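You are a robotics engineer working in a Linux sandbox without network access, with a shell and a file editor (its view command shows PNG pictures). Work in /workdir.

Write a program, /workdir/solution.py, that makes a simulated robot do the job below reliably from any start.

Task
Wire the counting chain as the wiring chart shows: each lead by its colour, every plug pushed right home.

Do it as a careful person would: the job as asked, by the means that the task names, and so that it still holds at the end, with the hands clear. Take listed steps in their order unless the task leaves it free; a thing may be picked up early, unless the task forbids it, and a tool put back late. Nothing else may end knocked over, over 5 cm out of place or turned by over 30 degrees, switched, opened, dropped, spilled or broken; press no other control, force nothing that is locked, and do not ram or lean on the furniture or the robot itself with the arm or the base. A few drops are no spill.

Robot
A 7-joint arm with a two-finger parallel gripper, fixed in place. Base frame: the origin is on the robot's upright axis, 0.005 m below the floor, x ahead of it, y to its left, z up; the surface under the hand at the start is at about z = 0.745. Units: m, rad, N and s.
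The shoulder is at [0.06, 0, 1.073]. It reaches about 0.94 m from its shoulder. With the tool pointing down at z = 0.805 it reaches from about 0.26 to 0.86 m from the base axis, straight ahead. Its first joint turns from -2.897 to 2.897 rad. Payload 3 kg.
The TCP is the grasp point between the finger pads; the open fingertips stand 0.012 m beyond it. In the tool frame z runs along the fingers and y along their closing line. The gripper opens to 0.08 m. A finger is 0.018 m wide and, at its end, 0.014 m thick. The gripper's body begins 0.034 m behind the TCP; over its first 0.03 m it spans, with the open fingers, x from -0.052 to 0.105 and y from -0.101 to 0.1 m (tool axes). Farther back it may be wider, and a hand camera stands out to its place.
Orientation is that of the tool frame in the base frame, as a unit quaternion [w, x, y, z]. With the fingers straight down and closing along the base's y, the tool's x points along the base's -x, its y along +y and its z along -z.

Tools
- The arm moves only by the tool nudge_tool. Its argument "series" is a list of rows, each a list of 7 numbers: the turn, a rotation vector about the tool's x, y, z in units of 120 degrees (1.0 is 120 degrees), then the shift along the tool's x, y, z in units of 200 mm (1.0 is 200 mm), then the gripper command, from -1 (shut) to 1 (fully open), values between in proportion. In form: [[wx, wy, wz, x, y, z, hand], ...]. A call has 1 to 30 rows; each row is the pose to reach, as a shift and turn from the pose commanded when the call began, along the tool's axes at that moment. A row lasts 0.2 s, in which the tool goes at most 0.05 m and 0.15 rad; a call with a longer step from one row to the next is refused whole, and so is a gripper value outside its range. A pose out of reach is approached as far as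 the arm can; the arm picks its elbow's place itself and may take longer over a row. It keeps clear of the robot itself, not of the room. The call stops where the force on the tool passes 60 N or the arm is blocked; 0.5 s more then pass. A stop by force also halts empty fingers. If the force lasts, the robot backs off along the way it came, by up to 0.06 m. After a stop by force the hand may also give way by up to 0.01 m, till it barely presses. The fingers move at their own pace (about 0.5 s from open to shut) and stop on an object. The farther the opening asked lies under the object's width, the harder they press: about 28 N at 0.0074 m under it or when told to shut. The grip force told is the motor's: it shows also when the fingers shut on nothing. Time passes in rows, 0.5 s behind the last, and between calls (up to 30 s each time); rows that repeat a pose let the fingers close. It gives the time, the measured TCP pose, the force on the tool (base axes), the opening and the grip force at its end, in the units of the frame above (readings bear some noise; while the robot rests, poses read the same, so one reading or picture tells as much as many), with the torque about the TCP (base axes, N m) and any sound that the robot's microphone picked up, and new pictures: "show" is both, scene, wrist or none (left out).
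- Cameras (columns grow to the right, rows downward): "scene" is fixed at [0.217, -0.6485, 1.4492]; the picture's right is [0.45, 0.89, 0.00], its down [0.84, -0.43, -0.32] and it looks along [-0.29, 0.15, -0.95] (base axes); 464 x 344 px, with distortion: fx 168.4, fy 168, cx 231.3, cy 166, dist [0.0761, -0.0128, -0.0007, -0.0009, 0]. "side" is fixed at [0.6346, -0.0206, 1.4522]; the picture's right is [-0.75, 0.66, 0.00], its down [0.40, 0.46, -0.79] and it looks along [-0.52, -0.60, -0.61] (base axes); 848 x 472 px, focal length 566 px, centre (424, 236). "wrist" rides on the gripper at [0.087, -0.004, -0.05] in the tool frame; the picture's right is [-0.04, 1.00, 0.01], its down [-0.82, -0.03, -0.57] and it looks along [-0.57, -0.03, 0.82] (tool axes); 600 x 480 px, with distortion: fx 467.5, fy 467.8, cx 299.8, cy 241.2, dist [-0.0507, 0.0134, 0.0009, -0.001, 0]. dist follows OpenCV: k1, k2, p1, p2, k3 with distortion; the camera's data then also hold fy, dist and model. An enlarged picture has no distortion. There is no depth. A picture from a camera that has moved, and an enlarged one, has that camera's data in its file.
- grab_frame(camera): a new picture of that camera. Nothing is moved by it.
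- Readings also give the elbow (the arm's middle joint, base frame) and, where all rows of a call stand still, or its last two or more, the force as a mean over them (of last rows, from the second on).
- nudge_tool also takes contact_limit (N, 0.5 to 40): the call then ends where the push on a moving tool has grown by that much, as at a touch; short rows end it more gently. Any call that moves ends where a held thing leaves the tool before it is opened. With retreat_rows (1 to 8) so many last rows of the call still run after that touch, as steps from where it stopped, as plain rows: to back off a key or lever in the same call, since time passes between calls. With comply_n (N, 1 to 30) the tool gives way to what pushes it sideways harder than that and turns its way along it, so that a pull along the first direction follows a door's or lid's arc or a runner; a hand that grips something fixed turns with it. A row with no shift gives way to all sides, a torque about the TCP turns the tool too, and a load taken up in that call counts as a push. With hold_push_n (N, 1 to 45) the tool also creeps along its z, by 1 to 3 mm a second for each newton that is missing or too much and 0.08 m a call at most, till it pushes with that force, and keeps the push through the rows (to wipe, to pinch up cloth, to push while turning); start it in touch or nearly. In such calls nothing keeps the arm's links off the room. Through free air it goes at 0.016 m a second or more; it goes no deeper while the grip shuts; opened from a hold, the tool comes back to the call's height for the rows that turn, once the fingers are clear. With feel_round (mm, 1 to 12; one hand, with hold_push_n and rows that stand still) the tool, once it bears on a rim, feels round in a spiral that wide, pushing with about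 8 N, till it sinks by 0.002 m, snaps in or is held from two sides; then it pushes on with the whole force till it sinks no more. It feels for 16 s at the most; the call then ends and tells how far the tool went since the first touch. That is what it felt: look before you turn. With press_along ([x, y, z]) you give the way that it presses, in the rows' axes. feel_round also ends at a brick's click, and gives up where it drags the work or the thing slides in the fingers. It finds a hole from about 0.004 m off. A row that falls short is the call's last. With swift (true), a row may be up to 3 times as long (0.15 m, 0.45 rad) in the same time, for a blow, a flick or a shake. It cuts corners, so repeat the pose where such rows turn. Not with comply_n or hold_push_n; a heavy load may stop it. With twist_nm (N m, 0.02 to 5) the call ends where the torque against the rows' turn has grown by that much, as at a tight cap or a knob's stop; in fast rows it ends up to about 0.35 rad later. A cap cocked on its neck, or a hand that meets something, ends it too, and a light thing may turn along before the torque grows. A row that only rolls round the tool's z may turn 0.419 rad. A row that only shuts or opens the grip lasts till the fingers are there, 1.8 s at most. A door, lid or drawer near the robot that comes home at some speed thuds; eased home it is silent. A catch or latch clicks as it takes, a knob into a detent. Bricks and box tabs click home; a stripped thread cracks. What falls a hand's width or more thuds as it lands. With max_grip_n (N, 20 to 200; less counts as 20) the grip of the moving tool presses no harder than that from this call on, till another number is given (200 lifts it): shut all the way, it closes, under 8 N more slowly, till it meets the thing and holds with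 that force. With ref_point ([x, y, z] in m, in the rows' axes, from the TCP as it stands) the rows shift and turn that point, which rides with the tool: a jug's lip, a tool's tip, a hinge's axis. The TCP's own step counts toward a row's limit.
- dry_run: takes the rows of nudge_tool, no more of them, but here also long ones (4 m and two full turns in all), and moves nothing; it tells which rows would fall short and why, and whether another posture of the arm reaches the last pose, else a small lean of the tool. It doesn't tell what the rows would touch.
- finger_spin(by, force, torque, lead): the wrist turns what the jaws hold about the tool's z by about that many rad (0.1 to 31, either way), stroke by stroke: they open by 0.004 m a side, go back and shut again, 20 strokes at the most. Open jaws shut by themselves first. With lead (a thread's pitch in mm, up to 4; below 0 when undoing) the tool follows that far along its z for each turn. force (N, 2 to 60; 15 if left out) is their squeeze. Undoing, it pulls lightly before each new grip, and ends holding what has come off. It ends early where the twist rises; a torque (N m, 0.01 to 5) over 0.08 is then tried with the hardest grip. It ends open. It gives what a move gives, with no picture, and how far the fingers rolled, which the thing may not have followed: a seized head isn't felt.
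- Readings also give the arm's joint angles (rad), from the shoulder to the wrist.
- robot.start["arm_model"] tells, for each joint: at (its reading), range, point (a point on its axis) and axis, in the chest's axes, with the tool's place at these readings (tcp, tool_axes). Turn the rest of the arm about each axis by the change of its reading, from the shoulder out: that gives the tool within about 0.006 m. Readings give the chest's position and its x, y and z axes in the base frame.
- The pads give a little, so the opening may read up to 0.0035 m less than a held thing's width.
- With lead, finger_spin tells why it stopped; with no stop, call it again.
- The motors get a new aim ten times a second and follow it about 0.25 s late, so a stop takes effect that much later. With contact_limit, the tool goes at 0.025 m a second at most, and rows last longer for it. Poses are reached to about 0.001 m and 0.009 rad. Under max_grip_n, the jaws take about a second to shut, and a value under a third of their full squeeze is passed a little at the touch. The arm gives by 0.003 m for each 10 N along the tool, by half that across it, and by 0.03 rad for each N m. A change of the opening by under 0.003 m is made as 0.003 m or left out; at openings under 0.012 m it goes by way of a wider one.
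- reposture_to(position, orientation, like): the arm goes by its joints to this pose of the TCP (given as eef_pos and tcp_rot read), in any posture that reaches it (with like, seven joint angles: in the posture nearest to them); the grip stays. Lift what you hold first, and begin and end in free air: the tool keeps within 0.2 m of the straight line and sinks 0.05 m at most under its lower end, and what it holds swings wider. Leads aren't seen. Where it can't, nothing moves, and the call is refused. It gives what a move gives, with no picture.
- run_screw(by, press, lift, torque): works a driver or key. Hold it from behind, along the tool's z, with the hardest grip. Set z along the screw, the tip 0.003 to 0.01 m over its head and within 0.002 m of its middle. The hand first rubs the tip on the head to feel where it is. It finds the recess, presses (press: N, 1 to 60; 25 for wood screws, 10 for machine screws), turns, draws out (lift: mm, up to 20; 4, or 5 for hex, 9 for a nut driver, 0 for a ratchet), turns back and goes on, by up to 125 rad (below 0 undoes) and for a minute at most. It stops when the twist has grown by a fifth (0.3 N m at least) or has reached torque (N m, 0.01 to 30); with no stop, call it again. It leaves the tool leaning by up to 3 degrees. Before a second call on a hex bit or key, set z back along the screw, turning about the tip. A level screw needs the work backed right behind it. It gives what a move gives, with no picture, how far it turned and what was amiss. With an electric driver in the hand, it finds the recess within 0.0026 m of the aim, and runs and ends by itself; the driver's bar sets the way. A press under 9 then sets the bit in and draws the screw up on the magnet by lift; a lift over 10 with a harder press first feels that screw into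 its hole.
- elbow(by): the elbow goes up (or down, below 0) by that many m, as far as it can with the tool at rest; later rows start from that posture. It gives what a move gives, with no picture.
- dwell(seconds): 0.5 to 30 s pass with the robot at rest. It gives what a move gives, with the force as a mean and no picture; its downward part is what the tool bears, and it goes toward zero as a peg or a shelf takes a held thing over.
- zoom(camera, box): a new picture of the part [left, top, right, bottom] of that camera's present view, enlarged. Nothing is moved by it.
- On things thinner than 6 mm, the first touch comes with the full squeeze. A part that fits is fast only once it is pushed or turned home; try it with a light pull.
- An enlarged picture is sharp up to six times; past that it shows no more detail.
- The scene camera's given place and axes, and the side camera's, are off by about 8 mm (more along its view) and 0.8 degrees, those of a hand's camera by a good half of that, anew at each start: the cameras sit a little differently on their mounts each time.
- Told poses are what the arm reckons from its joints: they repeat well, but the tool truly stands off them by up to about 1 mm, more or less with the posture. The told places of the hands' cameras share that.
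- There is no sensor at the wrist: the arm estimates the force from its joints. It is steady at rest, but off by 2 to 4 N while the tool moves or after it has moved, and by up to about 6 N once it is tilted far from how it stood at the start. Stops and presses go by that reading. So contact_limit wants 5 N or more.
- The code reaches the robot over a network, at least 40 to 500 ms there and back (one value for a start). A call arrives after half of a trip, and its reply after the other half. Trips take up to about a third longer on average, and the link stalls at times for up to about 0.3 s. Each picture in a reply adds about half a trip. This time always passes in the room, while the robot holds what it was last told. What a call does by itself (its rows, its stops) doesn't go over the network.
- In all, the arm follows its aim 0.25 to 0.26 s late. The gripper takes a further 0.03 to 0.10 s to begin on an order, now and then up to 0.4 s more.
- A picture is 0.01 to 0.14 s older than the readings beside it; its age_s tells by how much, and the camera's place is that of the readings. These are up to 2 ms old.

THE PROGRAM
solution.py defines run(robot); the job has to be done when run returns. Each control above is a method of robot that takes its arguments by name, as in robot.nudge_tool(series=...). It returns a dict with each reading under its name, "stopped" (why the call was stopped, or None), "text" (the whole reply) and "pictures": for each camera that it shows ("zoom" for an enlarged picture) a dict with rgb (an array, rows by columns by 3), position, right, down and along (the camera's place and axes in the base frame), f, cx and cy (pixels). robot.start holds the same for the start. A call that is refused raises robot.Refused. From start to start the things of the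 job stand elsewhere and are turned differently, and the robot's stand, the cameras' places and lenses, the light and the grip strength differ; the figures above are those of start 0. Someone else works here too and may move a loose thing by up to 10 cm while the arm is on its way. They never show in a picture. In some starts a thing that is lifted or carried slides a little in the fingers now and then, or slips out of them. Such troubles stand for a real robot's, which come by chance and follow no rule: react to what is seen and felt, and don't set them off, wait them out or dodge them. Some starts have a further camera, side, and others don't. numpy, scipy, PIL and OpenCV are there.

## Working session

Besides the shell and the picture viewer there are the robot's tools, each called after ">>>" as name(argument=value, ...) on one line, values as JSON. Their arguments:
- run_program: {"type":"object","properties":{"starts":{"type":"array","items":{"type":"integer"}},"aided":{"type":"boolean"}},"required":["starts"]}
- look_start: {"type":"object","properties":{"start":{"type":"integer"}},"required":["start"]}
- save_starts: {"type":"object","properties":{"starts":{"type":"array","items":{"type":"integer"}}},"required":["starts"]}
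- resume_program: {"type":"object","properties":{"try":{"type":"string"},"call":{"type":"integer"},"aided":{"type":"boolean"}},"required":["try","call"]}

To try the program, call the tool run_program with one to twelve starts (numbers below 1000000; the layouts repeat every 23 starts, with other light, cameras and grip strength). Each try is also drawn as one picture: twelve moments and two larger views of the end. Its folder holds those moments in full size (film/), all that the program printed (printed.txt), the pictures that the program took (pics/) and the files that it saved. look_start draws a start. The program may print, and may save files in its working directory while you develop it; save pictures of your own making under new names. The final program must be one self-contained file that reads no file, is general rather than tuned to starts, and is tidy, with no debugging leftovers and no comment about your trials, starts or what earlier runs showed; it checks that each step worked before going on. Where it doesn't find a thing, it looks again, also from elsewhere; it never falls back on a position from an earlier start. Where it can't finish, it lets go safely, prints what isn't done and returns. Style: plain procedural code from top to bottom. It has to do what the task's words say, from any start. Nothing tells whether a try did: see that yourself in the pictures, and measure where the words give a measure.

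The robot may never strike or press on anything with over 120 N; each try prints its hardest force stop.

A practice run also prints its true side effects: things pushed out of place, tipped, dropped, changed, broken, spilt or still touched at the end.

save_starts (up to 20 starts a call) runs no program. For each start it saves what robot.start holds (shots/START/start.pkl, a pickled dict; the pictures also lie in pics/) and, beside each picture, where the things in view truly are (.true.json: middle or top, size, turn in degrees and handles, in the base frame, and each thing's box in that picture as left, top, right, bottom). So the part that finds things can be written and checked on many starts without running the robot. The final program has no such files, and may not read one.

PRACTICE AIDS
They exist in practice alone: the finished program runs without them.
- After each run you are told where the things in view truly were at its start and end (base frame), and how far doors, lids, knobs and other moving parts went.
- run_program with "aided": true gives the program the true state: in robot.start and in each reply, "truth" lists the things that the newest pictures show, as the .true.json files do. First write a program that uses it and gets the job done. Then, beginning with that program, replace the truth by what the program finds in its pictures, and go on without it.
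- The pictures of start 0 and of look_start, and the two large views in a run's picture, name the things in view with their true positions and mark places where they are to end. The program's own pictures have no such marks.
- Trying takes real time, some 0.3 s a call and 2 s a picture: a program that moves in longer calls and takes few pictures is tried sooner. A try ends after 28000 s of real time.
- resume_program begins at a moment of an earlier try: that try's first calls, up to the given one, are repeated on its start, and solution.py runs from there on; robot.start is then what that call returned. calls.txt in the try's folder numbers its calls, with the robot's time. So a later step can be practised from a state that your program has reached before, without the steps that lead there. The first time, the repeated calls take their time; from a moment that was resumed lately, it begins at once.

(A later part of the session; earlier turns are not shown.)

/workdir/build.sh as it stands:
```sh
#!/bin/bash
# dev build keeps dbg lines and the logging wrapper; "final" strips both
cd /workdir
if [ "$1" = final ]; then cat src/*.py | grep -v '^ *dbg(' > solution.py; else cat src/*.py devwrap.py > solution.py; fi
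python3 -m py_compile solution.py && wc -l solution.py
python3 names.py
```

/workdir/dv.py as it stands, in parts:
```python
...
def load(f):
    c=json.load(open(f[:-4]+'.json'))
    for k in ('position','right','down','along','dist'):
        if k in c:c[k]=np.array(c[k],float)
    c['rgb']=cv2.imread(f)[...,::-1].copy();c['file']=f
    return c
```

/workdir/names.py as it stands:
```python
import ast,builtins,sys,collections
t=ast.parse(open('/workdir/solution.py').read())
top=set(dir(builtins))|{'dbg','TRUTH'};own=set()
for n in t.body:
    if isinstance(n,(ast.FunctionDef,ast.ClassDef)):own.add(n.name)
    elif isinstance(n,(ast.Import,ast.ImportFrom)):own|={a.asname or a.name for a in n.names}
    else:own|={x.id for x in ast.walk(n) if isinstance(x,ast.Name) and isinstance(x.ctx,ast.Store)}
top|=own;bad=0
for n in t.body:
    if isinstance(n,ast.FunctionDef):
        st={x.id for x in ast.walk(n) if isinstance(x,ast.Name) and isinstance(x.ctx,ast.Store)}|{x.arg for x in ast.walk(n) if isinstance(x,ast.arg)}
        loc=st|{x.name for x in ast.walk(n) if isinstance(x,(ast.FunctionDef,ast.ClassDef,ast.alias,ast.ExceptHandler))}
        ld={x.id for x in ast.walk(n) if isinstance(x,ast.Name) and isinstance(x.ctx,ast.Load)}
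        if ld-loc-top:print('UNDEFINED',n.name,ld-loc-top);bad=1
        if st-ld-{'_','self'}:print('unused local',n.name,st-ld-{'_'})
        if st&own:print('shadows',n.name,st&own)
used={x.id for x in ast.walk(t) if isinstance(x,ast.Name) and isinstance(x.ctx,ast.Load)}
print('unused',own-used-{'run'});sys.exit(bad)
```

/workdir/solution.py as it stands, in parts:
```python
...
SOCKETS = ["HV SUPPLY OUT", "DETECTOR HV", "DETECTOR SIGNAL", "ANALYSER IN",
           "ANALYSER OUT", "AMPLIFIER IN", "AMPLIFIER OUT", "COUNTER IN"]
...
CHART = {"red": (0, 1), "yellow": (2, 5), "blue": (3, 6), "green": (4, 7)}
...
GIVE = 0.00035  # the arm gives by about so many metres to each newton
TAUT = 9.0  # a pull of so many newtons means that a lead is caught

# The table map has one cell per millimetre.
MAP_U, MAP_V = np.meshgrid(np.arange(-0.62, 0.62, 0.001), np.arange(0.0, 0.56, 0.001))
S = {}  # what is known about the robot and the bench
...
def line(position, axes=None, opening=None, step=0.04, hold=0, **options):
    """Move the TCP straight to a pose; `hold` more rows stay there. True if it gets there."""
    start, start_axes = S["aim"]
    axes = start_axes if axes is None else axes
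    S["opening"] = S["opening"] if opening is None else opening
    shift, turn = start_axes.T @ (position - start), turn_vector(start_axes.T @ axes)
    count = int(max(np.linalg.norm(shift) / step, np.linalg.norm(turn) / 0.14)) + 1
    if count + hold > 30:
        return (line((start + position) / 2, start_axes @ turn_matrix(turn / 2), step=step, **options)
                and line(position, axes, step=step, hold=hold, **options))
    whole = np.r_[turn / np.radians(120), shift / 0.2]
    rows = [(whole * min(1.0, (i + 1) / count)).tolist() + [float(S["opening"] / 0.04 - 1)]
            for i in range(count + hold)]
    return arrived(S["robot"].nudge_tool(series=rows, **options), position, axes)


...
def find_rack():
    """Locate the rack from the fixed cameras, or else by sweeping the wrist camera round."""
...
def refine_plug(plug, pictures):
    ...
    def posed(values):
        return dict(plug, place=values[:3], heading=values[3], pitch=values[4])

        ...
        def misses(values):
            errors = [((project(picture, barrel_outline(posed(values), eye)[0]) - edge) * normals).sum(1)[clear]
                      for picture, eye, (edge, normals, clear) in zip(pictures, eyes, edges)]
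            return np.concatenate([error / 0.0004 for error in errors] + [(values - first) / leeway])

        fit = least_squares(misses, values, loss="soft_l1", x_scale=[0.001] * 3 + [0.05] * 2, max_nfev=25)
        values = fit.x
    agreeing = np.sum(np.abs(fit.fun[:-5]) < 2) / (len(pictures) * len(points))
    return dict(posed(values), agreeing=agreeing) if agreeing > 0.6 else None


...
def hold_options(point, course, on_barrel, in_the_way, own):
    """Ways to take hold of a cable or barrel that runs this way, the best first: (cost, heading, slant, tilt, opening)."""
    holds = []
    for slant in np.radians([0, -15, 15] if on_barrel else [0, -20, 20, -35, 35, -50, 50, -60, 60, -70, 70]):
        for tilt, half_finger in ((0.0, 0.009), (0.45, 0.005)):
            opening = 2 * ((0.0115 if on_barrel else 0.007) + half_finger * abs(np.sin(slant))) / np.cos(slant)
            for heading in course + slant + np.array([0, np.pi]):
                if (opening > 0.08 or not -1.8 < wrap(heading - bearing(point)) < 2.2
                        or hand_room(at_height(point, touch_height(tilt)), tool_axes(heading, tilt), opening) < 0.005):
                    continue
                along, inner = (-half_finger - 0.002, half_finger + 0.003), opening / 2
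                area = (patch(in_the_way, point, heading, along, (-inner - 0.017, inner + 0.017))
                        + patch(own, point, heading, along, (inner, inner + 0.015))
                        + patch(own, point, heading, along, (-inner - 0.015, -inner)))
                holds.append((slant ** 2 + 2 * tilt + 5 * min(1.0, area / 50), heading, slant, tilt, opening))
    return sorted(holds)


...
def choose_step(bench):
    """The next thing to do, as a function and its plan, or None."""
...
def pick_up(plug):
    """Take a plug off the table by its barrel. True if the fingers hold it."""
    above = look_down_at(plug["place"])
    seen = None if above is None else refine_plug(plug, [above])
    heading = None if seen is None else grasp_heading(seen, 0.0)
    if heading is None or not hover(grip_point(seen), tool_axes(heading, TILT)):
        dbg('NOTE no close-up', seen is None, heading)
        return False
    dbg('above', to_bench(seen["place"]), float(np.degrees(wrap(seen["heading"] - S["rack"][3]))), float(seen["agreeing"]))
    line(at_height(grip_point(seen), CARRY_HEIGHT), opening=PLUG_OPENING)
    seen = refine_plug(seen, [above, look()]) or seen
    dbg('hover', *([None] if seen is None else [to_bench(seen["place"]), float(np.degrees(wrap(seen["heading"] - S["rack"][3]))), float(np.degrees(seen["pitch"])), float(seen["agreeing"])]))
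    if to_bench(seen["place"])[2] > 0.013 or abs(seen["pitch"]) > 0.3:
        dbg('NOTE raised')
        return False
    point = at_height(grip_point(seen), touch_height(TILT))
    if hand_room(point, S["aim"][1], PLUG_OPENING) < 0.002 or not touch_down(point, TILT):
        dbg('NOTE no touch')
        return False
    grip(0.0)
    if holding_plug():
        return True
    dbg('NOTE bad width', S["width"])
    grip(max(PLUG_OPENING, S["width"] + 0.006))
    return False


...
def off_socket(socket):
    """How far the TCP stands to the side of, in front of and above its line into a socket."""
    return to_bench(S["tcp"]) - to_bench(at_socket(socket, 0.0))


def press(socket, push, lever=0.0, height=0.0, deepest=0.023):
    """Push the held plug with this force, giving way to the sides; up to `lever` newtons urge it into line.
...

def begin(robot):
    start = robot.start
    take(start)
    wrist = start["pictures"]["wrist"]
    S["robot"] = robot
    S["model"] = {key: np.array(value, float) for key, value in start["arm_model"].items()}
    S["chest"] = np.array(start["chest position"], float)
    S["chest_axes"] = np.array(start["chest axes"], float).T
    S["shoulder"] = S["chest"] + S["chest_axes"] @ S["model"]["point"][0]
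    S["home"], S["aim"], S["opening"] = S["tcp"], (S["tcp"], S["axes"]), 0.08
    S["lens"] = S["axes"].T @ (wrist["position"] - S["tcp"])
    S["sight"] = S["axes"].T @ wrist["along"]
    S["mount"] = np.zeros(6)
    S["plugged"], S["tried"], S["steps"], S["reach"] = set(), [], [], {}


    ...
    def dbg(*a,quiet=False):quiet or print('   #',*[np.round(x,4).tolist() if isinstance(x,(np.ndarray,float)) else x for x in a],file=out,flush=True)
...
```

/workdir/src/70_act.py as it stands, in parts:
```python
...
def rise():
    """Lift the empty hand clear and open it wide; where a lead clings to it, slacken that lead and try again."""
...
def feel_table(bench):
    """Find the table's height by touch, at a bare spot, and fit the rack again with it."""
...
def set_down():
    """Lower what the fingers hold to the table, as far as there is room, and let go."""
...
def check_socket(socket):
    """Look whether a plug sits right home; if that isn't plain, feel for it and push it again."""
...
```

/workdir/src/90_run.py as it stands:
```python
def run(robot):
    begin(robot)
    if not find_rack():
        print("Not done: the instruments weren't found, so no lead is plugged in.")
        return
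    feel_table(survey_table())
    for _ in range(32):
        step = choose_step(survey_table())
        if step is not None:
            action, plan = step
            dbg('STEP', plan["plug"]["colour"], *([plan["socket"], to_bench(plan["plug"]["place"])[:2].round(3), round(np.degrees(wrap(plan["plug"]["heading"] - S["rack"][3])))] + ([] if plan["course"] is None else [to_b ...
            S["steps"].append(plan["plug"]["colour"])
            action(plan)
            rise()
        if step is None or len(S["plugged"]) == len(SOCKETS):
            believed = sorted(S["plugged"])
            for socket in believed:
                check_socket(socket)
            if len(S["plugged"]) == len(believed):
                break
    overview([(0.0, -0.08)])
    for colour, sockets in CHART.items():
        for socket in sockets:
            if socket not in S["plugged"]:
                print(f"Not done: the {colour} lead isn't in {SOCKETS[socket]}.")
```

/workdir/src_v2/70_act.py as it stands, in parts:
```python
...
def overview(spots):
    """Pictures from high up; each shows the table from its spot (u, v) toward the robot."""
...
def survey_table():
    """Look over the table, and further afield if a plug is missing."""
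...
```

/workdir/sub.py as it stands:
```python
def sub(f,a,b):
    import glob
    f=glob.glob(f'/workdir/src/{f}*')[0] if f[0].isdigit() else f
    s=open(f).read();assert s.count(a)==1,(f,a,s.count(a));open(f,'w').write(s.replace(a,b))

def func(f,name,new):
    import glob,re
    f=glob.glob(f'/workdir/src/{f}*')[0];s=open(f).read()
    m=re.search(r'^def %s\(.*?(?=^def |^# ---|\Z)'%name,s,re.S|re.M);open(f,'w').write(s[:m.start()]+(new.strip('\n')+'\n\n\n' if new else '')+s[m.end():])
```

```bash
cd /workdir && cat f.sh; ./f.sh 017_start130 60 80; echo; ./f.sh 017_start130 455 480
```

```text
#!/bin/bash
# f.sh run from to : log lines between two calls
awk -v a=$2 -v b=$3 '/^[0-9]/{n=$1} n>=a&&n<=b' runs/$1/dev.txt | sed 's/stops so far.*//; s/(the readings.*//; s/stopped in row [0-9]*: the force on the tool changed.*/TOUCH/; s/nudge line<//; s/repos travel</R /; s/ t=[0-9.]*//; s/, /,/g' | cut -c1-150
60 R ease_posture<carry p=[112.3,109.9,130.1] F=[0.1,1.6,-1.8] w=13.0 dq=0.01 dp=0.1  
61 R ease_posture<carry p=[111.8,109.4,130.3] F=[1.5,0.8,-1.3] w=13.0 dq=0.42 dp=0.7  
   # way 9 
62 haul<insert p=[112.7,43.3,53.9] F=[0.3,1.9,-0.5] w=13.0  
63 press<insert p=[112.5,40.1,53.6] F=[-0.2,0.7,-3.0] w=13.0  
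64 press<insert p=[111.6,37.8,53.0] F=[0.1,3.3,-1.0] w=13.0  
65 press<insert p=[111.5,37.7,52.8] F=[0.4,10.6,0.4] w=13.0  
66 press<insert p=[111.2,34.0,52.5] F=[-0.7,8.6,-1.1] w=13.0  
67 press<insert p=[111.0,32.4,51.9] F=[-2.1,15.6,-0.7] w=13.0  
68 press<insert p=[110.9,31.9,51.5] F=[-0.3,18.5,-0.4] w=13.0  
   # NOTE 19 0.0 [-1.1,31.9,-1.6]
69 press<work_in p=[110.7,30.0,51.1] F=[1.1,22.4,0.8] w=13.0  
70 press<work_in p=[110.8,28.5,51.2] F=[-1.4,21.9,0.4] w=13.0  
71 press<work_in p=[110.9,26.9,51.2] F=[0.9,22.3,0.2] w=13.0  
72 press<work_in p=[110.6,22.9,52.6] F=[0.3,17.7,1.3] w=13.0  
   # NOTE 26 0.0 [-1.4,22.9,-0.5]
   # NOTE 22 16 [-1.4,22.9,-0.5]
   # NOTE 35 0.0 [-1.4,22.9,-0.5]
   # NOTE 35 6 [-1.4,22.9,-0.5]
   # NOTE 35 6 [-1.4,22.9,-0.5]
   # NOTE 44 0.0 [-1.4,22.9,-0.5]
   # NOTE not in 10 0.013
73 back_off<plug_in p=[110.7,23.0,52.5] F=[-0.3,3.7,-0.7] w=13.0  
74 back_off<plug_in p=[110.5,49.9,52.8] F=[-0.6,0.3,-0.8] w=13.0  
75 haul<carry p=[112.0,110.3,129.9] F=[0.7,0.4,-4.7] w=13.0  
76 R ease_posture<carry p=[112.2,110.0,130.2] F=[-1.1,2.6,-0.9] w=13.0 dq=0.39 dp=0.3  
   # way 0 
77 haul<carry p=[212.3,220.5,130.3] F=[-0.4,1.5,-1.1] w=13.0  
78 R ease_posture<carry p=[212.4,220.2,130.5] F=[-0.6,2.7,-1.4] w=13.0 dq=0.09 dp=0.7  
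   # way 1 
79 haul<set_down p=[212.3,219.6,20.0] F=[-0.5,2.6,0.1] w=13.0  
80 grip<set_down p=[212.3,219.7,20.1] F=[-0.6,2.7,0.2] w=26.9  

455 R ease_posture<carry p=[177.8,110.2,130.6] F=[-0.4,-0.3,-0.9] w=13.0 dq=0.44 dp=0.7  
   # way 3 
456 haul<insert p=[178.0,43.5,53.4] F=[0.8,0.8,0.8] w=13.0  
457 press<insert p=[177.8,39.7,53.7] F=[1.1,2.5,-1.7] w=13.0  
458 press<insert p=[178.1,37.4,52.9] F=[-1.0,4.7,0.1] w=13.0  
459 press<insert p=[177.3,35.4,52.7] F=[-0.4,6.2,0.2] w=13.0  
460 press<insert p=[177.4,33.4,52.6] F=[-1.0,9.9,-0.6] w=13.0  
461 press<insert p=[177.3,32.0,51.6] F=[0.1,14.8,0.9] w=13.0  
462 press<insert p=[176.9,31.4,50.8] F=[-0.0,17.6,-0.2] w=13.0  
   # NOTE 19 0.0 [-1.1,31.4,-2.3]
463 press<work_in p=[177.0,30.0,50.7] F=[1.7,21.1,1.1] w=13.0  
464 press<work_in p=[177.0,28.9,50.4] F=[1.3,22.7,2.8] w=13.1  
465 press<work_in p=[177.2,27.1,50.3] F=[0.4,22.7,0.8] w=13.0  
466 press<work_in p=[177.1,25.8,50.0] F=[0.5,23.4,1.0] w=13.0  
   # NOTE 26 0.0 [-0.9,25.8,-3.1]
467 press<work_in p=[177.2,25.5,50.5] F=[-1.6,21.2,-2.0] w=13.0  
468 press<work_in p=[177.3,22.8,52.9] F=[-2.7,14.9,-4.0] w=13.0  
   # NOTE 22 16 [-0.7,22.8,-0.2]
   # NOTE 35 0.0 [-0.7,22.8,-0.2]
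   # NOTE 35 6 [-0.7,22.8,-0.2]
   # NOTE 35 6 [-0.7,22.8,-0.2]
   # NOTE 44 0.0 [-0.7,22.8,-0.2]
   # NOTE not in 4 0.013
469 back_off<plug_in p=[177.2,22.9,52.6] F=[-2.5,3.0,-2.2] w=13.0  
470 back_off<plug_in p=[177.5,49.7,53.3] F=[0.5,1.6,-0.6] w=13.0  
471 haul<carry p=[177.7,110.5,130.0] F=[1.4,-0.2,-1.5] w=13.0  
472 R ease_posture<carry p=[177.7,110.2,130.0] F=[-0.9,0.8,-2.0] w=13.0 dq=0.41 dp=0.4  
   # way 0 
473 haul<carry p=[226.1,224.9,130.4] F=[0.3,1.3,0.0] w=13.0  
474 R ease_posture<carry p=[225.9,225.0,129.9] F=[-0.2,4.3,-0.6] w=13.0 dq=0.03 dp=0.1  
   # way 1 
475 haul<carry p=[249.7,255.3,49.7] F=[0.3,3.5,-2.2] w=13.0  
   # way 2 
476 haul<carry p=[249.9,255.2,40.0] F=[0.9,3.6,0.0] w=13.0  
   # way 3 
477 haul<set_down p=[249.7,254.9,19.6] F=[1.0,1.9,0.3] w=13.0  
478 grip<set_down p=[249.9,254.9,19.7] F=[1.0,1.9,0.4] w=26.9  
479 haul<rise p=[250.0,255.5,84.7] F=[0.9,2.5,0.5] w=26.9  
480 haul<rise p=[250.0,254.9,190.0] F=[0.5,2.3,-1.2] w=79.8  
```

```bash
cd /workdir && ./f.sh 017_start133 88 122
```

```text
88 haul<carry p=[-178.0,110.1,129.6] F=[-3.4,0.4,0.4] w=13.0  
89 R ease_posture<carry p=[-178.3,110.2,129.9] F=[-1.9,-0.5,-1.0] w=13.0 dq=0.02 dp=0.4  
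   # way 9 
90 haul<insert p=[-177.3,43.1,53.5] F=[-4.0,1.1,0.2] w=13.0  
91 press<insert p=[-177.8,39.8,53.8] F=[-3.2,1.0,-0.8] w=13.0  
92 press<insert p=[-177.8,37.4,53.6] F=[-2.6,1.9,-0.8] w=13.0  
93 press<insert p=[-177.9,35.8,53.0] F=[-2.5,6.1,-0.4] w=13.0  
94 press<insert p=[-177.6,33.5,53.9] F=[-1.8,10.1,2.3] w=13.0  
95 press<insert p=[-177.6,32.6,53.8] F=[-1.5,15.8,2.0] w=13.0  
96 press<insert p=[-177.5,32.6,53.8] F=[-2.9,16.6,1.9] w=13.0  
   # NOTE 19 0.0 [0.5,32.6,0.6]
97 press<work_in p=[-177.8,31.5,53.9] F=[-2.0,23.1,1.6] w=13.0  
98 press<work_in p=[-177.7,31.4,53.9] F=[-3.1,26.6,2.0] w=13.0  
   # NOTE 26 0.0 [0.3,31.4,0.7]
99 press<work_in p=[-177.7,31.4,53.8] F=[-3.0,24.6,3.0] w=13.0  
   # NOTE 22 16 [0.3,31.4,0.6]
100 press<<genexpr> p=[-177.8,31.3,53.9] F=[-1.3,33.3,3.3] w=13.0  
   # NOTE 35 0.0 [0.2,31.3,0.7]
101 press<<genexpr> p=[-177.7,31.3,53.9] F=[-3.4,34.0,1.6] w=13.0  
102 press<<genexpr> p=[-177.7,31.2,54.0] F=[-2.2,34.2,-1.3] w=13.0  
103 press<<genexpr> p=[-177.7,31.2,54.0] F=[-2.9,35.7,-4.3] w=13.0  
   # NOTE 35 6 [0.3,31.2,0.8]
104 press<<genexpr> p=[-177.7,31.2,54.0] F=[-2.3,36.8,-0.9] w=13.0  
105 press<<genexpr> p=[-177.7,31.2,54.0] F=[-3.5,36.4,2.0] w=13.0  
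106 press<<genexpr> p=[-177.7,31.2,53.9] F=[-1.4,38.5,4.0] w=13.0  
   # NOTE 35 6 [0.3,31.2,0.7]
107 press<<genexpr> p=[-177.6,31.1,53.9] F=[-3.2,41.9,3.1] w=13.0  
   # NOTE 44 0.0 [0.4,31.1,0.7]
108 let_go<plug_in p=[-177.8,31.3,53.4] F=[-2.2,4.7,-0.5] w=13.0  
109 grip<let_go p=[-177.8,31.1,53.6] F=[-2.1,1.8,-0.3] w=27.0  
110 haul<push_home p=[-177.6,52.7,53.4] F=[-2.4,-0.4,-0.5] w=27.0  
111 grip<push_home p=[-177.5,53.0,53.1] F=[-2.4,-0.1,-0.4] w=2.5  
112 press<<genexpr> p=[-178.5,51.9,52.7] F=[-0.9,5.6,0.1] w=2.5  
113 press<<genexpr> p=[-177.9,50.7,53.9] F=[-1.9,10.9,-1.5] w=2.5  
114 press<<genexpr> p=[-178.7,49.3,53.4] F=[-0.8,16.5,0.4] w=2.5  
115 press<<genexpr> p=[-176.8,45.8,51.1] F=[-3.1,15.8,-1.0] w=2.5  heard: snap
   # snap 48 8 [1.2,45.8,-2.1]
   # NOTE shoulder 0.0025 True
116 let_go<push_home p=[-176.4,47.6,50.1] F=[-3.4,6.0,-0.6] w=2.5  
117 grip<let_go p=[-176.4,48.9,49.8] F=[-3.0,-0.7,-1.6] w=27.4  
118 haul<leave_socket p=[-175.6,55.5,81.0] F=[-3.7,-0.0,-0.4] w=27.4  
119 haul<rise p=[-175.4,55.6,84.8] F=[-3.7,0.6,-1.3] w=27.4  
120 haul<rise p=[-175.3,55.8,189.2] F=[-2.1,0.0,-2.6] w=79.9  
121 R overview<survey_table p=[-201.8,282.5,433.0] F=[-1.3,-0.5,-1.9] w=79.9 dq=0.08 dp=0.3  
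122 grab_ look<overview<survey_table  
```

```bash
cd /workdir && ls; ls shots | head -50; cat shots/0/pics/000_side.true.json | python3 -c "
import json,sys
for t in json.load(sys.stdin): print(t)" | cut -c1-260 | head -30
```

```text
__pycache__
base.py
build.sh
devwrap.py
dv.py
e1.py
exp1.py
exp2.py
exp3.py
f.sh
hv.py
ih.py
ih2.py
jq.py
judge.py
lib.py
m1.py
m2.py
m3.py
m4.py
mont.py
names.py
ori.py
pics
plot0.py
pr.py
runs
shots
solution.py
src
src_v1
src_v2
st.sh
start0
steps.sh
story.py
sub.py
t_all.py
t_all2.py
t_ik.py
t_ik2.py
t_ov.py
t_pl.py
t_plan.py
t_r.py
t_rack.py
v
0
1
10
11
12
13
14
15
16
17
18
19
2
20
21
22
23
24
25
3
4
46
47
5
6
7
8
9
time_s
things
```

View /workdir/runs/017_start130/pics/002_wrist.png

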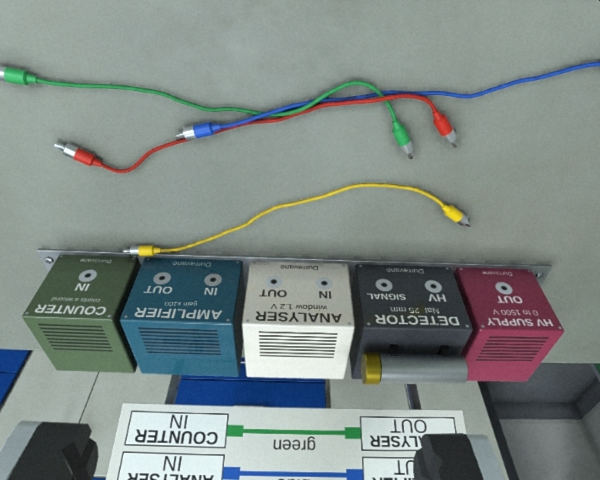

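```bash
cd /workdir && cp -r src src_v3 && python3 - <<'EOF'
from sub import *
func('70','work_in','''
def well_in(socket):
    """Whether the held plug stands level and deep enough in its socket to stay there by itself."""
    _, depth, higher = off_socket(socket)
    return 0.026 < depth < 0.034 and abs(higher) < 0.003


def work_in(socket):
    """Lever a plug that sticks in its socket level, rock it and push harder. True if it can be let go."""
    entered = well_in(socket)
    if press(socket, 26) or press(socket, 22, 16):
        return True
    entered = entered or well_in(socket)
    return any(press(socket, *effort) for effort in ((35,), (35, 6, 0.01), (35, 6, -0.01), (44,))) or entered
''')
sub('50','''    return dict(posed(values), agreeing=agreeing) if agreeing > 0.6 else None''','''    return posed(values) if agreeing > 0.6 else None''')
sub('70',''', float(seen["agreeing"]))
''',''')
''')
sub('70',''', float(seen["agreeing"])]))''',''']))''')
sub('20','''    S["opening"] = S["opening"] if opening is None else opening
''','''    S["opening"] = S["opening"] if opening is None else min(opening, 0.08)
''')
EOF
./build.sh && grep -n "agreeing" solution.py
```

```text
1402 solution.py
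unused local run {'Refused', 'self', 'start'}
unused set()
606:    agreeing = np.sum(np.abs(fit.fun[:-5]) < 2) / (len(pictures) * len(points))
607:    return posed(values) if agreeing > 0.6 else None
```

```bash
cd /workdir && python3 - <<'EOF'
s=open('src/90_run.py').read()
dbgline=[l for l in s.split('\n') if l.strip().startswith('dbg(')][0]
open('src/90_run.py','w').write('''def wire_up():
    """Look, then draw a plug clear or plug one in, till all are in; then check each, and redo any that isn't home."""
    feel_table(survey_table())
    for _ in range(MOST_STEPS):
        step = choose_step(survey_table())
        if step is not None:
            action, plan = step
'''+dbgline+'''
            S["steps"].append(plan["plug"]["colour"])
            action(plan)
            rise()
        if step is None or len(S["plugged"]) == len(SOCKETS):
            believed = sorted(S["plugged"])
            for socket in believed:
                check_socket(socket)
            if len(S["plugged"]) == len(believed):
                break
    overview([(0.0, -0.08)])


def run(robot):
    begin(robot)
    if not find_rack():
        print("Not done: the instruments weren't found, so no lead is plugged in.")
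        return
    try:
        wire_up()
    except robot.Refused as refusal:
        print(f"Stopped, since the robot refused a move: {refusal}")
        set_down()
        rise()
    for colour, sockets in CHART.items():
        for socket in sockets:
            if socket not in S["plugged"]:
                print(f"Not done: the {colour} lead isn't in {SOCKETS[socket]}.")
''')
from sub import *
sub('00','''TAUT = 9.0  # a pull of so many newtons means that a lead is caught
''','''TAUT = 9.0  # a pull of so many newtons means that a lead is caught
MOST_STEPS = 32
''')
sub('85','''def begin(robot):
''','''# ---------------------------------------------------------------- the job

def begin(robot):
    """Note the arm's build, the wrist camera's place on the hand and the first readings."""
''')
EOF
tail -c 200 src/70_act.py | cat -A | tail -5; ./build.sh final; awk 'length>120{print FILENAME": "FNR": "length}' solution.py; python3 -m pyflakes solution.py 2>&1 | head; python3 -m pycodestyle --max-line-length=120 solution.py 2>&1 | head; ./build.sh
```

```text
    else:$
        carry(way[:passed][::-1])$
        set_down()$
$
$
1348 solution.py
unused set()
solution.py: 790: 123
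python3.13: No module named pyflakes
python3.13: No module named pycodestyle
1416 solution.py
unused local run {'start', 'Refused', 'self'}
unused set()
```

```bash
cd /workdir && python3 - <<'EOF'
from sub import *
sub('60','''"""Ways to take hold of a cable or barrel that runs this way, the best first: (cost, heading, slant, tilt, opening)."""''','''"""Ways to grip a cable or barrel that runs this way, the best first: (cost, heading, slant, tilt, opening)."""''')
EOF
./build.sh final; awk 'length>120{print FILENAME": "FNR": "length}' solution.py; ./build.sh
```

```text
1348 solution.py
unused set()
1416 solution.py
unused local run {'start', 'self', 'Refused'}
unused set()
```

>>> run_program(starts=[136,137,138,139,140,141,142,143,144,145,146,147])

```text
start 136: the program ran to its end; ended at 894 s after 487 calls; force stops 0; side effects: none; picture: runs/018_start136/film.png
truly, at the start (base frame, m): red lead middle [0.677, -0.081, 0.745]; red plug middle [0.774, 0.114, 0.748], turned -44.0 degrees; red plug middle [0.653, -0.287, 0.748], turned -162.0 degrees; yellow lead middle [0.733, 0.122, 0.744]; yellow plug middle [0.751, 0.343, 0.748], turned -29.0 degrees; yellow plug middle [0.763, -0.095, 0.748], turned -169.0 degrees; blue lead middle [0.423, 0.158, 0.744]; blue plug middle [0.526, 0.333, 0.748], turned -76.0 degrees; blue plug middle [0.433, -0.059, 0.748], turned 69.0 degrees; green lead middle [0.635, -0.03, 0.744]; green plug middle [0.605, 0.149, 0.748], turned -123.0 degrees; green plug middle [0.569, -0.235, 0.748], turned -169.0 degrees
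truly, at the end (base frame, m): red lead middle [0.683, 0.292, 0.761]; red plug middle [0.798, 0.244, 0.786], turned 34.0 degrees; red plug middle [0.803, 0.34, 0.786], turned 144.0 degrees; yellow lead middle [0.686, 0.055, 0.758]; yellow plug middle [0.783, -0.046, 0.786], turned 86.0 degrees; yellow plug middle [0.794, 0.178, 0.786], turned 87.0 degrees; blue lead middle [0.676, -0.006, 0.761]; blue plug middle [0.779, -0.112, 0.786], turned -33.0 degrees; blue plug middle [0.79, 0.099, 0.786], turned 166.0 degrees; green lead middle [0.676, -0.086, 0.762]; green plug middle [0.774, -0.209, 0.786], turned -35.0 degrees; green plug middle [0.787, 0.033, 0.786], turned 151.0 degrees

start 137: the program ran to its end; ended at 835 s after 443 calls; force stops 1, the hardest at 60 N; side effects: none; picture: runs/018_start137/film.png
truly, at the start (base frame, m): red lead middle [0.606, 0.013, 0.739]; red plug middle [0.594, 0.239, 0.743], turned -115.0 degrees; red plug middle [0.615, -0.212, 0.743], turned 16.0 degrees; yellow lead middle [0.633, 0.207, 0.739]; yellow plug middle [0.616, 0.428, 0.743], turned -25.0 degrees; yellow plug middle [0.644, -0.018, 0.743], turned 168.0 degrees; blue lead middle [0.499, 0.029, 0.739]; blue plug middle [0.514, 0.248, 0.743], turned -161.0 degrees; blue plug middle [0.538, -0.188, 0.743], turned 24.0 degrees; green lead middle [0.575, 0.189, 0.739]; green plug middle [0.556, 0.413, 0.743], turned -83.0 degrees; green plug middle [0.594, -0.035, 0.743], turned 0.0 degrees
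truly, at the end (base frame, m): red lead middle [0.632, 0.392, 0.756]; red plug middle [0.753, 0.445, 0.781], turned -93.0 degrees; red plug middle [0.747, 0.348, 0.781], turned -171.0 degrees; yellow lead middle [0.63, 0.167, 0.756]; yellow plug middle [0.729, 0.059, 0.781], turned -55.0 degrees; yellow plug middle [0.743, 0.282, 0.781], turned 87.0 degrees; blue lead middle [0.622, 0.112, 0.756]; blue plug middle [0.725, -0.007, 0.781], turned 88.0 degrees; blue plug middle [0.737, 0.203, 0.781], turned 163.0 degrees; green lead middle [0.622, 0.018, 0.756]; green plug middle [0.734, 0.138, 0.781], turned -40.0 degrees; green plug middle [0.718, -0.104, 0.781], turned 119.0 degrees

start 138: the program ran to its end; ended at 956 s after 420 calls; force stops 0; side effects: none; picture: runs/018_start138/film.png
truly, at the start (base frame, m): red lead middle [0.113, -0.612, 0.748]; red plug middle [0.334, -0.616, 0.752], turned 144.0 degrees; red plug middle [-0.108, -0.612, 0.752], turned 92.0 degrees; yellow lead middle [0.219, -0.669, 0.748]; yellow plug middle [0.444, -0.653, 0.752], turned -94.0 degrees; yellow plug middle [-0.005, -0.686, 0.752], turned -115.0 degrees; blue lead middle [0.13, -0.441, 0.748]; blue plug middle [0.355, -0.457, 0.752], turned 80.0 degrees; blue plug middle [-0.094, -0.425, 0.752], turned -105.0 degrees; green lead middle [0.284, -0.565, 0.748]; green plug middle [0.507, -0.544, 0.752], turned -77.0 degrees; green plug middle [0.074, -0.633, 0.752], turned -159.0 degrees
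truly, at the end (base frame, m): red lead middle [0.406, -0.571, 0.766]; red plug middle [0.463, -0.685, 0.79], turned -158.0 degrees; red plug middle [0.366, -0.692, 0.79], turned 11.0 degrees; yellow lead middle [0.176, -0.598, 0.764]; yellow plug middle [0.077, -0.711, 0.79], turned 3.0 degrees; yellow plug middle [0.301, -0.696, 0.79], turned 4.0 degrees; blue lead middle [0.106, -0.599, 0.767]; blue plug middle [0.222, -0.702, 0.79], turned -142.0 degrees; blue plug middle [0.011, -0.716, 0.79], turned 165.0 degrees; green lead middle [0.025, -0.611, 0.766]; green plug middle [0.156, -0.706, 0.79], turned -15.0 degrees; green plug middle [-0.085, -0.723, 0.79], turned 35.0 degrees

start 139: the program ran to its end; ended at 849 s after 394 calls; force stops 0; side effects: none; picture: runs/018_start139/film.png
truly, at the start (base frame, m): red lead middle [0.573, -0.399, 0.746]; red plug middle [0.777, -0.308, 0.749], turned -102.0 degrees; red plug middle [0.389, -0.527, 0.749], turned 110.0 degrees; yellow lead middle [0.673, -0.341, 0.745]; yellow plug middle [0.83, -0.182, 0.749], turned 108.0 degrees; yellow plug middle [0.563, -0.53, 0.749], turned 120.0 degrees; blue lead middle [0.541, -0.218, 0.745]; blue plug middle [0.715, -0.08, 0.749], turned 77.0 degrees; blue plug middle [0.393, -0.385, 0.749], turned -66.0 degrees; green lead middle [0.575, -0.33, 0.745]; green plug middle [0.738, -0.195, 0.749], turned 156.0 degrees; green plug middle [0.4, -0.455, 0.749], turned 166.0 degrees
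truly, at the end (base frame, m): red lead middle [0.725, -0.21, 0.763]; red plug middle [0.851, -0.249, 0.787], turned -133.0 degrees; red plug middle [0.784, -0.319, 0.787], turned -148.0 degrees; yellow lead middle [0.579, -0.378, 0.762]; yellow plug middle [0.738, -0.366, 0.787], turned -75.0 degrees; yellow plug middle [0.583, -0.528, 0.787], turned -154.0 degrees; blue lead middle [0.528, -0.428, 0.763]; blue plug middle [0.537, -0.576, 0.787], turned 26.0 degrees; blue plug middle [0.683, -0.424, 0.787], turned 97.0 degrees; green lead middle [0.478, -0.488, 0.762]; green plug middle [0.47, -0.646, 0.787], turned -19.0 degrees; green plug middle [0.637, -0.471, 0.787], turned 95.0 degrees

start 140: the program ran to its end; ended at 796 s after 389 calls; force stops 0; side effects: none; picture: runs/018_start140/film.png
truly, at the start (base frame, m): red lead middle [-0.043, -0.546, 0.745]; red plug middle [0.172, -0.562, 0.749], turned -100.0 degrees; red plug middle [-0.251, -0.608, 0.749], turned -92.0 degrees; yellow lead middle [0.067, -0.609, 0.745]; yellow plug middle [0.283, -0.616, 0.749], turned 108.0 degrees; yellow plug middle [-0.122, -0.675, 0.749], turned -65.0 degrees; blue lead middle [-0.054, -0.504, 0.747]; blue plug middle [0.17, -0.506, 0.749], turned -93.0 degrees; blue plug middle [-0.276, -0.502, 0.749], turned 118.0 degrees; green lead middle [0.214, -0.696, 0.745]; green plug middle [0.429, -0.649, 0.749], turned 139.0 degrees; green plug middle [0.002, -0.651, 0.749], turned -124.0 degrees
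truly, at the end (base frame, m): red lead middle [0.309, -0.611, 0.763]; red plug middle [0.359, -0.732, 0.787], turned -138.0 degrees; red plug middle [0.262, -0.725, 0.787], turned -12.0 degrees; yellow lead middle [0.083, -0.606, 0.762]; yellow plug middle [-0.027, -0.704, 0.787], turned -167.0 degrees; yellow plug middle [0.197, -0.72, 0.787], turned -1.0 degrees; blue lead middle [0.021, -0.599, 0.761]; blue plug middle [-0.093, -0.699, 0.787], turned -111.0 degrees; blue plug middle [0.118, -0.714, 0.787], turned 32.0 degrees; green lead middle [-0.06, -0.595, 0.765]; green plug middle [0.052, -0.709, 0.787], turned 174.0 degrees; green plug middle [-0.189, -0.692, 0.787], turned 176.0 degrees

start 141: the program ran to its end; ended at 945 s after 498 calls; force stops 0; side effects: none; picture: runs/018_start141/film.png
truly, at the start (base frame, m): red lead middle [0.665, 0.011, 0.751]; red plug middle [0.706, 0.232, 0.756], turned 4.0 degrees; red plug middle [0.625, -0.211, 0.756], turned -178.0 degrees; yellow lead middle [0.628, 0.155, 0.752]; yellow plug middle [0.669, 0.349, 0.756], turned 128.0 degrees; yellow plug middle [0.729, -0.027, 0.756], turned 41.0 degrees; blue lead middle [0.511, 0.028, 0.752]; blue plug middle [0.46, 0.242, 0.756], turned 2.0 degrees; blue plug middle [0.494, -0.184, 0.756], turned 166.0 degrees; green lead middle [0.527, 0.141, 0.753]; green plug middle [0.555, 0.359, 0.756], turned -179.0 degrees; green plug middle [0.436, -0.061, 0.756], turned -39.0 degrees; sample vial middle [0.448, -0.645, 0.993], turned -107.0 degrees
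truly, at the end (base frame, m): red lead middle [0.666, 0.35, 0.768]; red plug middle [0.789, 0.398, 0.793], turned 4.0 degrees; red plug middle [0.779, 0.301, 0.793], turned -140.0 degrees; yellow lead middle [0.653, 0.124, 0.769]; yellow plug middle [0.748, 0.013, 0.794], turned 37.0 degrees; yellow plug middle [0.772, 0.236, 0.793], turned 89.0 degrees; blue lead middle [0.642, 0.061, 0.768]; blue plug middle [0.763, 0.157, 0.793], turned -9.0 degrees; blue plug middle [0.741, -0.053, 0.793], turned 173.0 degrees; green lead middle [0.64, -0.023, 0.768]; green plug middle [0.731, -0.149, 0.794], turned -133.0 degrees; green plug middle [0.756, 0.091, 0.793], turned 155.0 degrees

start 142: the program ran to its end; ended at 1008 s after 457 calls; force stops 0; side effects: none; picture: runs/018_start142/film.png
truly, at the start (base frame, m): red lead middle [0.612, 0.144, 0.743]; red plug middle [0.654, 0.352, 0.748], turned -151.0 degrees; red plug middle [0.616, -0.062, 0.748], turned -149.0 degrees; yellow lead middle [0.697, 0.314, 0.743]; yellow plug middle [0.704, 0.537, 0.748], turned -19.0 degrees; yellow plug middle [0.635, 0.115, 0.748], turned -60.0 degrees; blue lead middle [0.519, 0.158, 0.745]; blue plug middle [0.465, 0.361, 0.748], turned 9.0 degrees; blue plug middle [0.576, -0.047, 0.748], turned -145.0 degrees; green lead middle [0.498, 0.201, 0.747]; green plug middle [0.529, 0.396, 0.748], turned -13.0 degrees; green plug middle [0.514, 0.022, 0.748], turned -135.0 degrees
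truly, at the end (base frame, m): red lead middle [0.597, 0.483, 0.761]; red plug middle [0.71, 0.546, 0.786], turned -112.0 degrees; red plug middle [0.718, 0.449, 0.785], turned -152.0 degrees; yellow lead middle [0.625, 0.257, 0.762]; yellow plug middle [0.723, 0.383, 0.786], turned -85.0 degrees; yellow plug middle [0.741, 0.16, 0.786], turned -94.0 degrees; blue lead middle [0.629, 0.184, 0.762]; blue plug middle [0.729, 0.304, 0.785], turned -85.0 degrees; blue plug middle [0.746, 0.094, 0.786], turned -175.0 degrees; green lead middle [0.643, 0.102, 0.762]; green plug middle [0.753, -0.003, 0.786], turned 85.0 degrees; green plug middle [0.734, 0.238, 0.786], turned 115.0 degrees

start 143: the program ran to its end; ended at 801 s after 396 calls; force stops 0; side effects: none; picture: runs/018_start143/film.png
truly, at the start (base frame, m): red lead middle [0.646, 0.248, 0.743]; red plug middle [0.677, 0.471, 0.747], turned -11.0 degrees; red plug middle [0.614, 0.025, 0.747], turned 177.0 degrees; yellow lead middle [0.689, 0.089, 0.744]; yellow plug middle [0.691, 0.311, 0.747], turned -85.0 degrees; yellow plug middle [0.736, -0.121, 0.747], turned 17.0 degrees; blue lead middle [0.55, 0.099, 0.743]; blue plug middle [0.449, 0.269, 0.747], turned -100.0 degrees; blue plug middle [0.543, -0.119, 0.747], turned -19.0 degrees; green lead middle [0.664, 0.072, 0.743]; green plug middle [0.713, 0.29, 0.747], turned 39.0 degrees; green plug middle [0.662, -0.146, 0.747], turned -170.0 degrees
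truly, at the end (base frame, m): red lead middle [0.672, 0.364, 0.761]; red plug middle [0.787, 0.324, 0.785], turned 6.0 degrees; red plug middle [0.793, 0.421, 0.785], turned 87.0 degrees; yellow lead middle [0.672, 0.157, 0.763]; yellow plug middle [0.783, 0.258, 0.784], turned -95.0 degrees; yellow plug middle [0.773, 0.034, 0.785], turned -93.0 degrees; blue lead middle [0.666, 0.081, 0.761]; blue plug middle [0.781, 0.179, 0.785], turned -95.0 degrees; blue plug middle [0.77, -0.032, 0.785], turned -93.0 degrees; green lead middle [0.668, -0.009, 0.761]; green plug middle [0.777, 0.113, 0.785], turned -93.0 degrees; green plug middle [0.766, -0.129, 0.785], turned 161.0 degrees

start 144: the program ran to its end; ended at 939 s after 471 calls; force stops 0; side effects: none; picture: runs/018_start144/film.png
truly, at the start (base frame, m): red lead middle [0.609, 0.163, 0.753]; red plug middle [0.601, 0.384, 0.756], turned -15.0 degrees; red plug middle [0.588, -0.058, 0.756], turned 107.0 degrees; yellow lead middle [0.701, 0.331, 0.752]; yellow plug middle [0.66, 0.548, 0.756], turned -112.0 degrees; yellow plug middle [0.708, 0.107, 0.756], turned 177.0 degrees; blue lead middle [0.58, 0.073, 0.754]; blue plug middle [0.506, 0.283, 0.756], turned -143.0 degrees; blue plug middle [0.645, -0.138, 0.756], turned -6.0 degrees; green lead middle [0.65, 0.267, 0.753]; green plug middle [0.753, 0.464, 0.756], turned -124.0 degrees; green plug middle [0.627, 0.056, 0.756], turned -74.0 degrees
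truly, at the end (base frame, m): red lead middle [0.651, 0.38, 0.77]; red plug middle [0.763, 0.345, 0.794], turned -54.0 degrees; red plug middle [0.769, 0.442, 0.794], turned -129.0 degrees; yellow lead middle [0.646, 0.171, 0.768]; yellow plug middle [0.758, 0.279, 0.793], turned 22.0 degrees; yellow plug middle [0.746, 0.056, 0.794], turned -92.0 degrees; blue lead middle [0.641, 0.091, 0.767]; blue plug middle [0.753, 0.2, 0.794], turned -16.0 degrees; blue plug middle [0.741, -0.01, 0.793], turned 170.0 degrees; green lead middle [0.64, 0.02, 0.767]; green plug middle [0.736, -0.107, 0.794], turned 58.0 degrees; green plug middle [0.75, 0.134, 0.794], turned 124.0 degrees

start 145: the program ran to its end; ended at 984 s after 482 calls; force stops 0; side effects: none; picture: runs/018_start145/film.png
truly, at the start (base frame, m): red lead middle [0.631, 0.103, 0.748]; red plug middle [0.696, 0.301, 0.752], turned -51.0 degrees; red plug middle [0.686, -0.096, 0.752], turned 0.0 degrees; yellow lead middle [0.723, 0.214, 0.748]; yellow plug middle [0.688, 0.436, 0.752], turned 5.0 degrees; yellow plug middle [0.759, -0.008, 0.752], turned -5.0 degrees; blue lead middle [0.478, 0.052, 0.748]; blue plug middle [0.522, 0.262, 0.752], turned -34.0 degrees; blue plug middle [0.549, -0.147, 0.752], turned -150.0 degrees; green lead middle [0.565, 0.251, 0.748]; green plug middle [0.591, 0.475, 0.752], turned -158.0 degrees; green plug middle [0.54, 0.028, 0.752], turned -14.0 degrees
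truly, at the end (base frame, m): red lead middle [0.626, 0.407, 0.764]; red plug middle [0.735, 0.485, 0.79], turned 3.0 degrees; red plug middle [0.742, 0.388, 0.79], turned 167.0 degrees; yellow lead middle [0.649, 0.198, 0.768]; yellow plug middle [0.763, 0.099, 0.79], turned 95.0 degrees; yellow plug middle [0.747, 0.322, 0.79], turned 95.0 degrees; blue lead middle [0.653, 0.126, 0.764]; blue plug middle [0.769, 0.033, 0.79], turned 13.0 degrees; blue plug middle [0.753, 0.243, 0.79], turned 169.0 degrees; green lead middle [0.663, 0.047, 0.765]; green plug middle [0.776, -0.064, 0.79], turned -102.0 degrees; green plug middle [0.757, 0.177, 0.79], turned 180.0 degrees

start 146: the program ran to its end; ended at 877 s after 462 calls; force stops 0; side effects: none; picture: runs/018_start146/film.png
truly, at the start (base frame, m): red lead middle [0.039, -0.657, 0.753]; red plug middle [0.259, -0.699, 0.756], turned 76.0 degrees; red plug middle [-0.175, -0.594, 0.756], turned -128.0 degrees; yellow lead middle [0.096, -0.654, 0.752]; yellow plug middle [0.317, -0.641, 0.756], turned -101.0 degrees; yellow plug middle [-0.127, -0.675, 0.756], turned 87.0 degrees; blue lead middle [0.068, -0.423, 0.752]; blue plug middle [0.286, -0.435, 0.756], turned 71.0 degrees; blue plug middle [-0.134, -0.495, 0.756], turned -75.0 degrees; green lead middle [0.182, -0.557, 0.752]; green plug middle [0.39, -0.504, 0.756], turned 117.0 degrees; green plug middle [-0.031, -0.511, 0.756], turned -110.0 degrees
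truly, at the end (base frame, m): red lead middle [0.389, -0.619, 0.771]; red plug middle [0.447, -0.74, 0.794], turned 176.0 degrees; red plug middle [0.35, -0.733, 0.794], turned 43.0 degrees; yellow lead middle [0.172, -0.614, 0.768]; yellow plug middle [0.285, -0.728, 0.794], turned -153.0 degrees; yellow plug middle [0.061, -0.711, 0.794], turned 173.0 degrees; blue lead middle [0.101, -0.605, 0.772]; blue plug middle [-0.005, -0.707, 0.794], turned -15.0 degrees; blue plug middle [0.206, -0.722, 0.794], turned 19.0 degrees; green lead middle [0.021, -0.605, 0.77]; green plug middle [0.14, -0.717, 0.794], turned 176.0 degrees; green plug middle [-0.101, -0.7, 0.794], turned 120.0 degrees

start 147: the program ran to its end; ended at 1105 s after 541 calls; force stops 0; side effects: none; picture: runs/018_start147/film.png
truly, at the start (base frame, m): red lead middle [0.58, 0.109, 0.745]; red plug middle [0.615, 0.317, 0.749], turned -48.0 degrees; red plug middle [0.606, -0.113, 0.749], turned -159.0 degrees; yellow lead middle [0.705, 0.152, 0.745]; yellow plug middle [0.632, 0.341, 0.749], turned -112.0 degrees; yellow plug middle [0.645, -0.053, 0.749], turned -32.0 degrees; blue lead middle [0.557, 0.258, 0.746]; blue plug middle [0.604, 0.472, 0.749], turned 178.0 degrees; blue plug middle [0.521, 0.045, 0.749], turned -167.0 degrees; green lead middle [0.567, 0.35, 0.745]; green plug middle [0.599, 0.571, 0.749], turned -97.0 degrees; green plug middle [0.552, 0.127, 0.749], turned -19.0 degrees
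truly, at the end (base frame, m): red lead middle [0.617, 0.441, 0.763]; red plug middle [0.734, 0.499, 0.787], turned 78.0 degrees; red plug middle [0.737, 0.402, 0.787], turned 158.0 degrees; yellow lead middle [0.637, 0.222, 0.761]; yellow plug middle [0.739, 0.336, 0.787], turned 80.0 degrees; yellow plug middle [0.747, 0.112, 0.787], turned -180.0 degrees; blue lead middle [0.637, 0.146, 0.761]; blue plug middle [0.749, 0.046, 0.787], turned 75.0 degrees; blue plug middle [0.742, 0.257, 0.787], turned 174.0 degrees; green lead middle [0.644, 0.063, 0.763]; green plug middle [0.752, -0.051, 0.787], turned 11.0 degrees; green plug middle [0.744, 0.191, 0.787], turned 58.0 degrees
```

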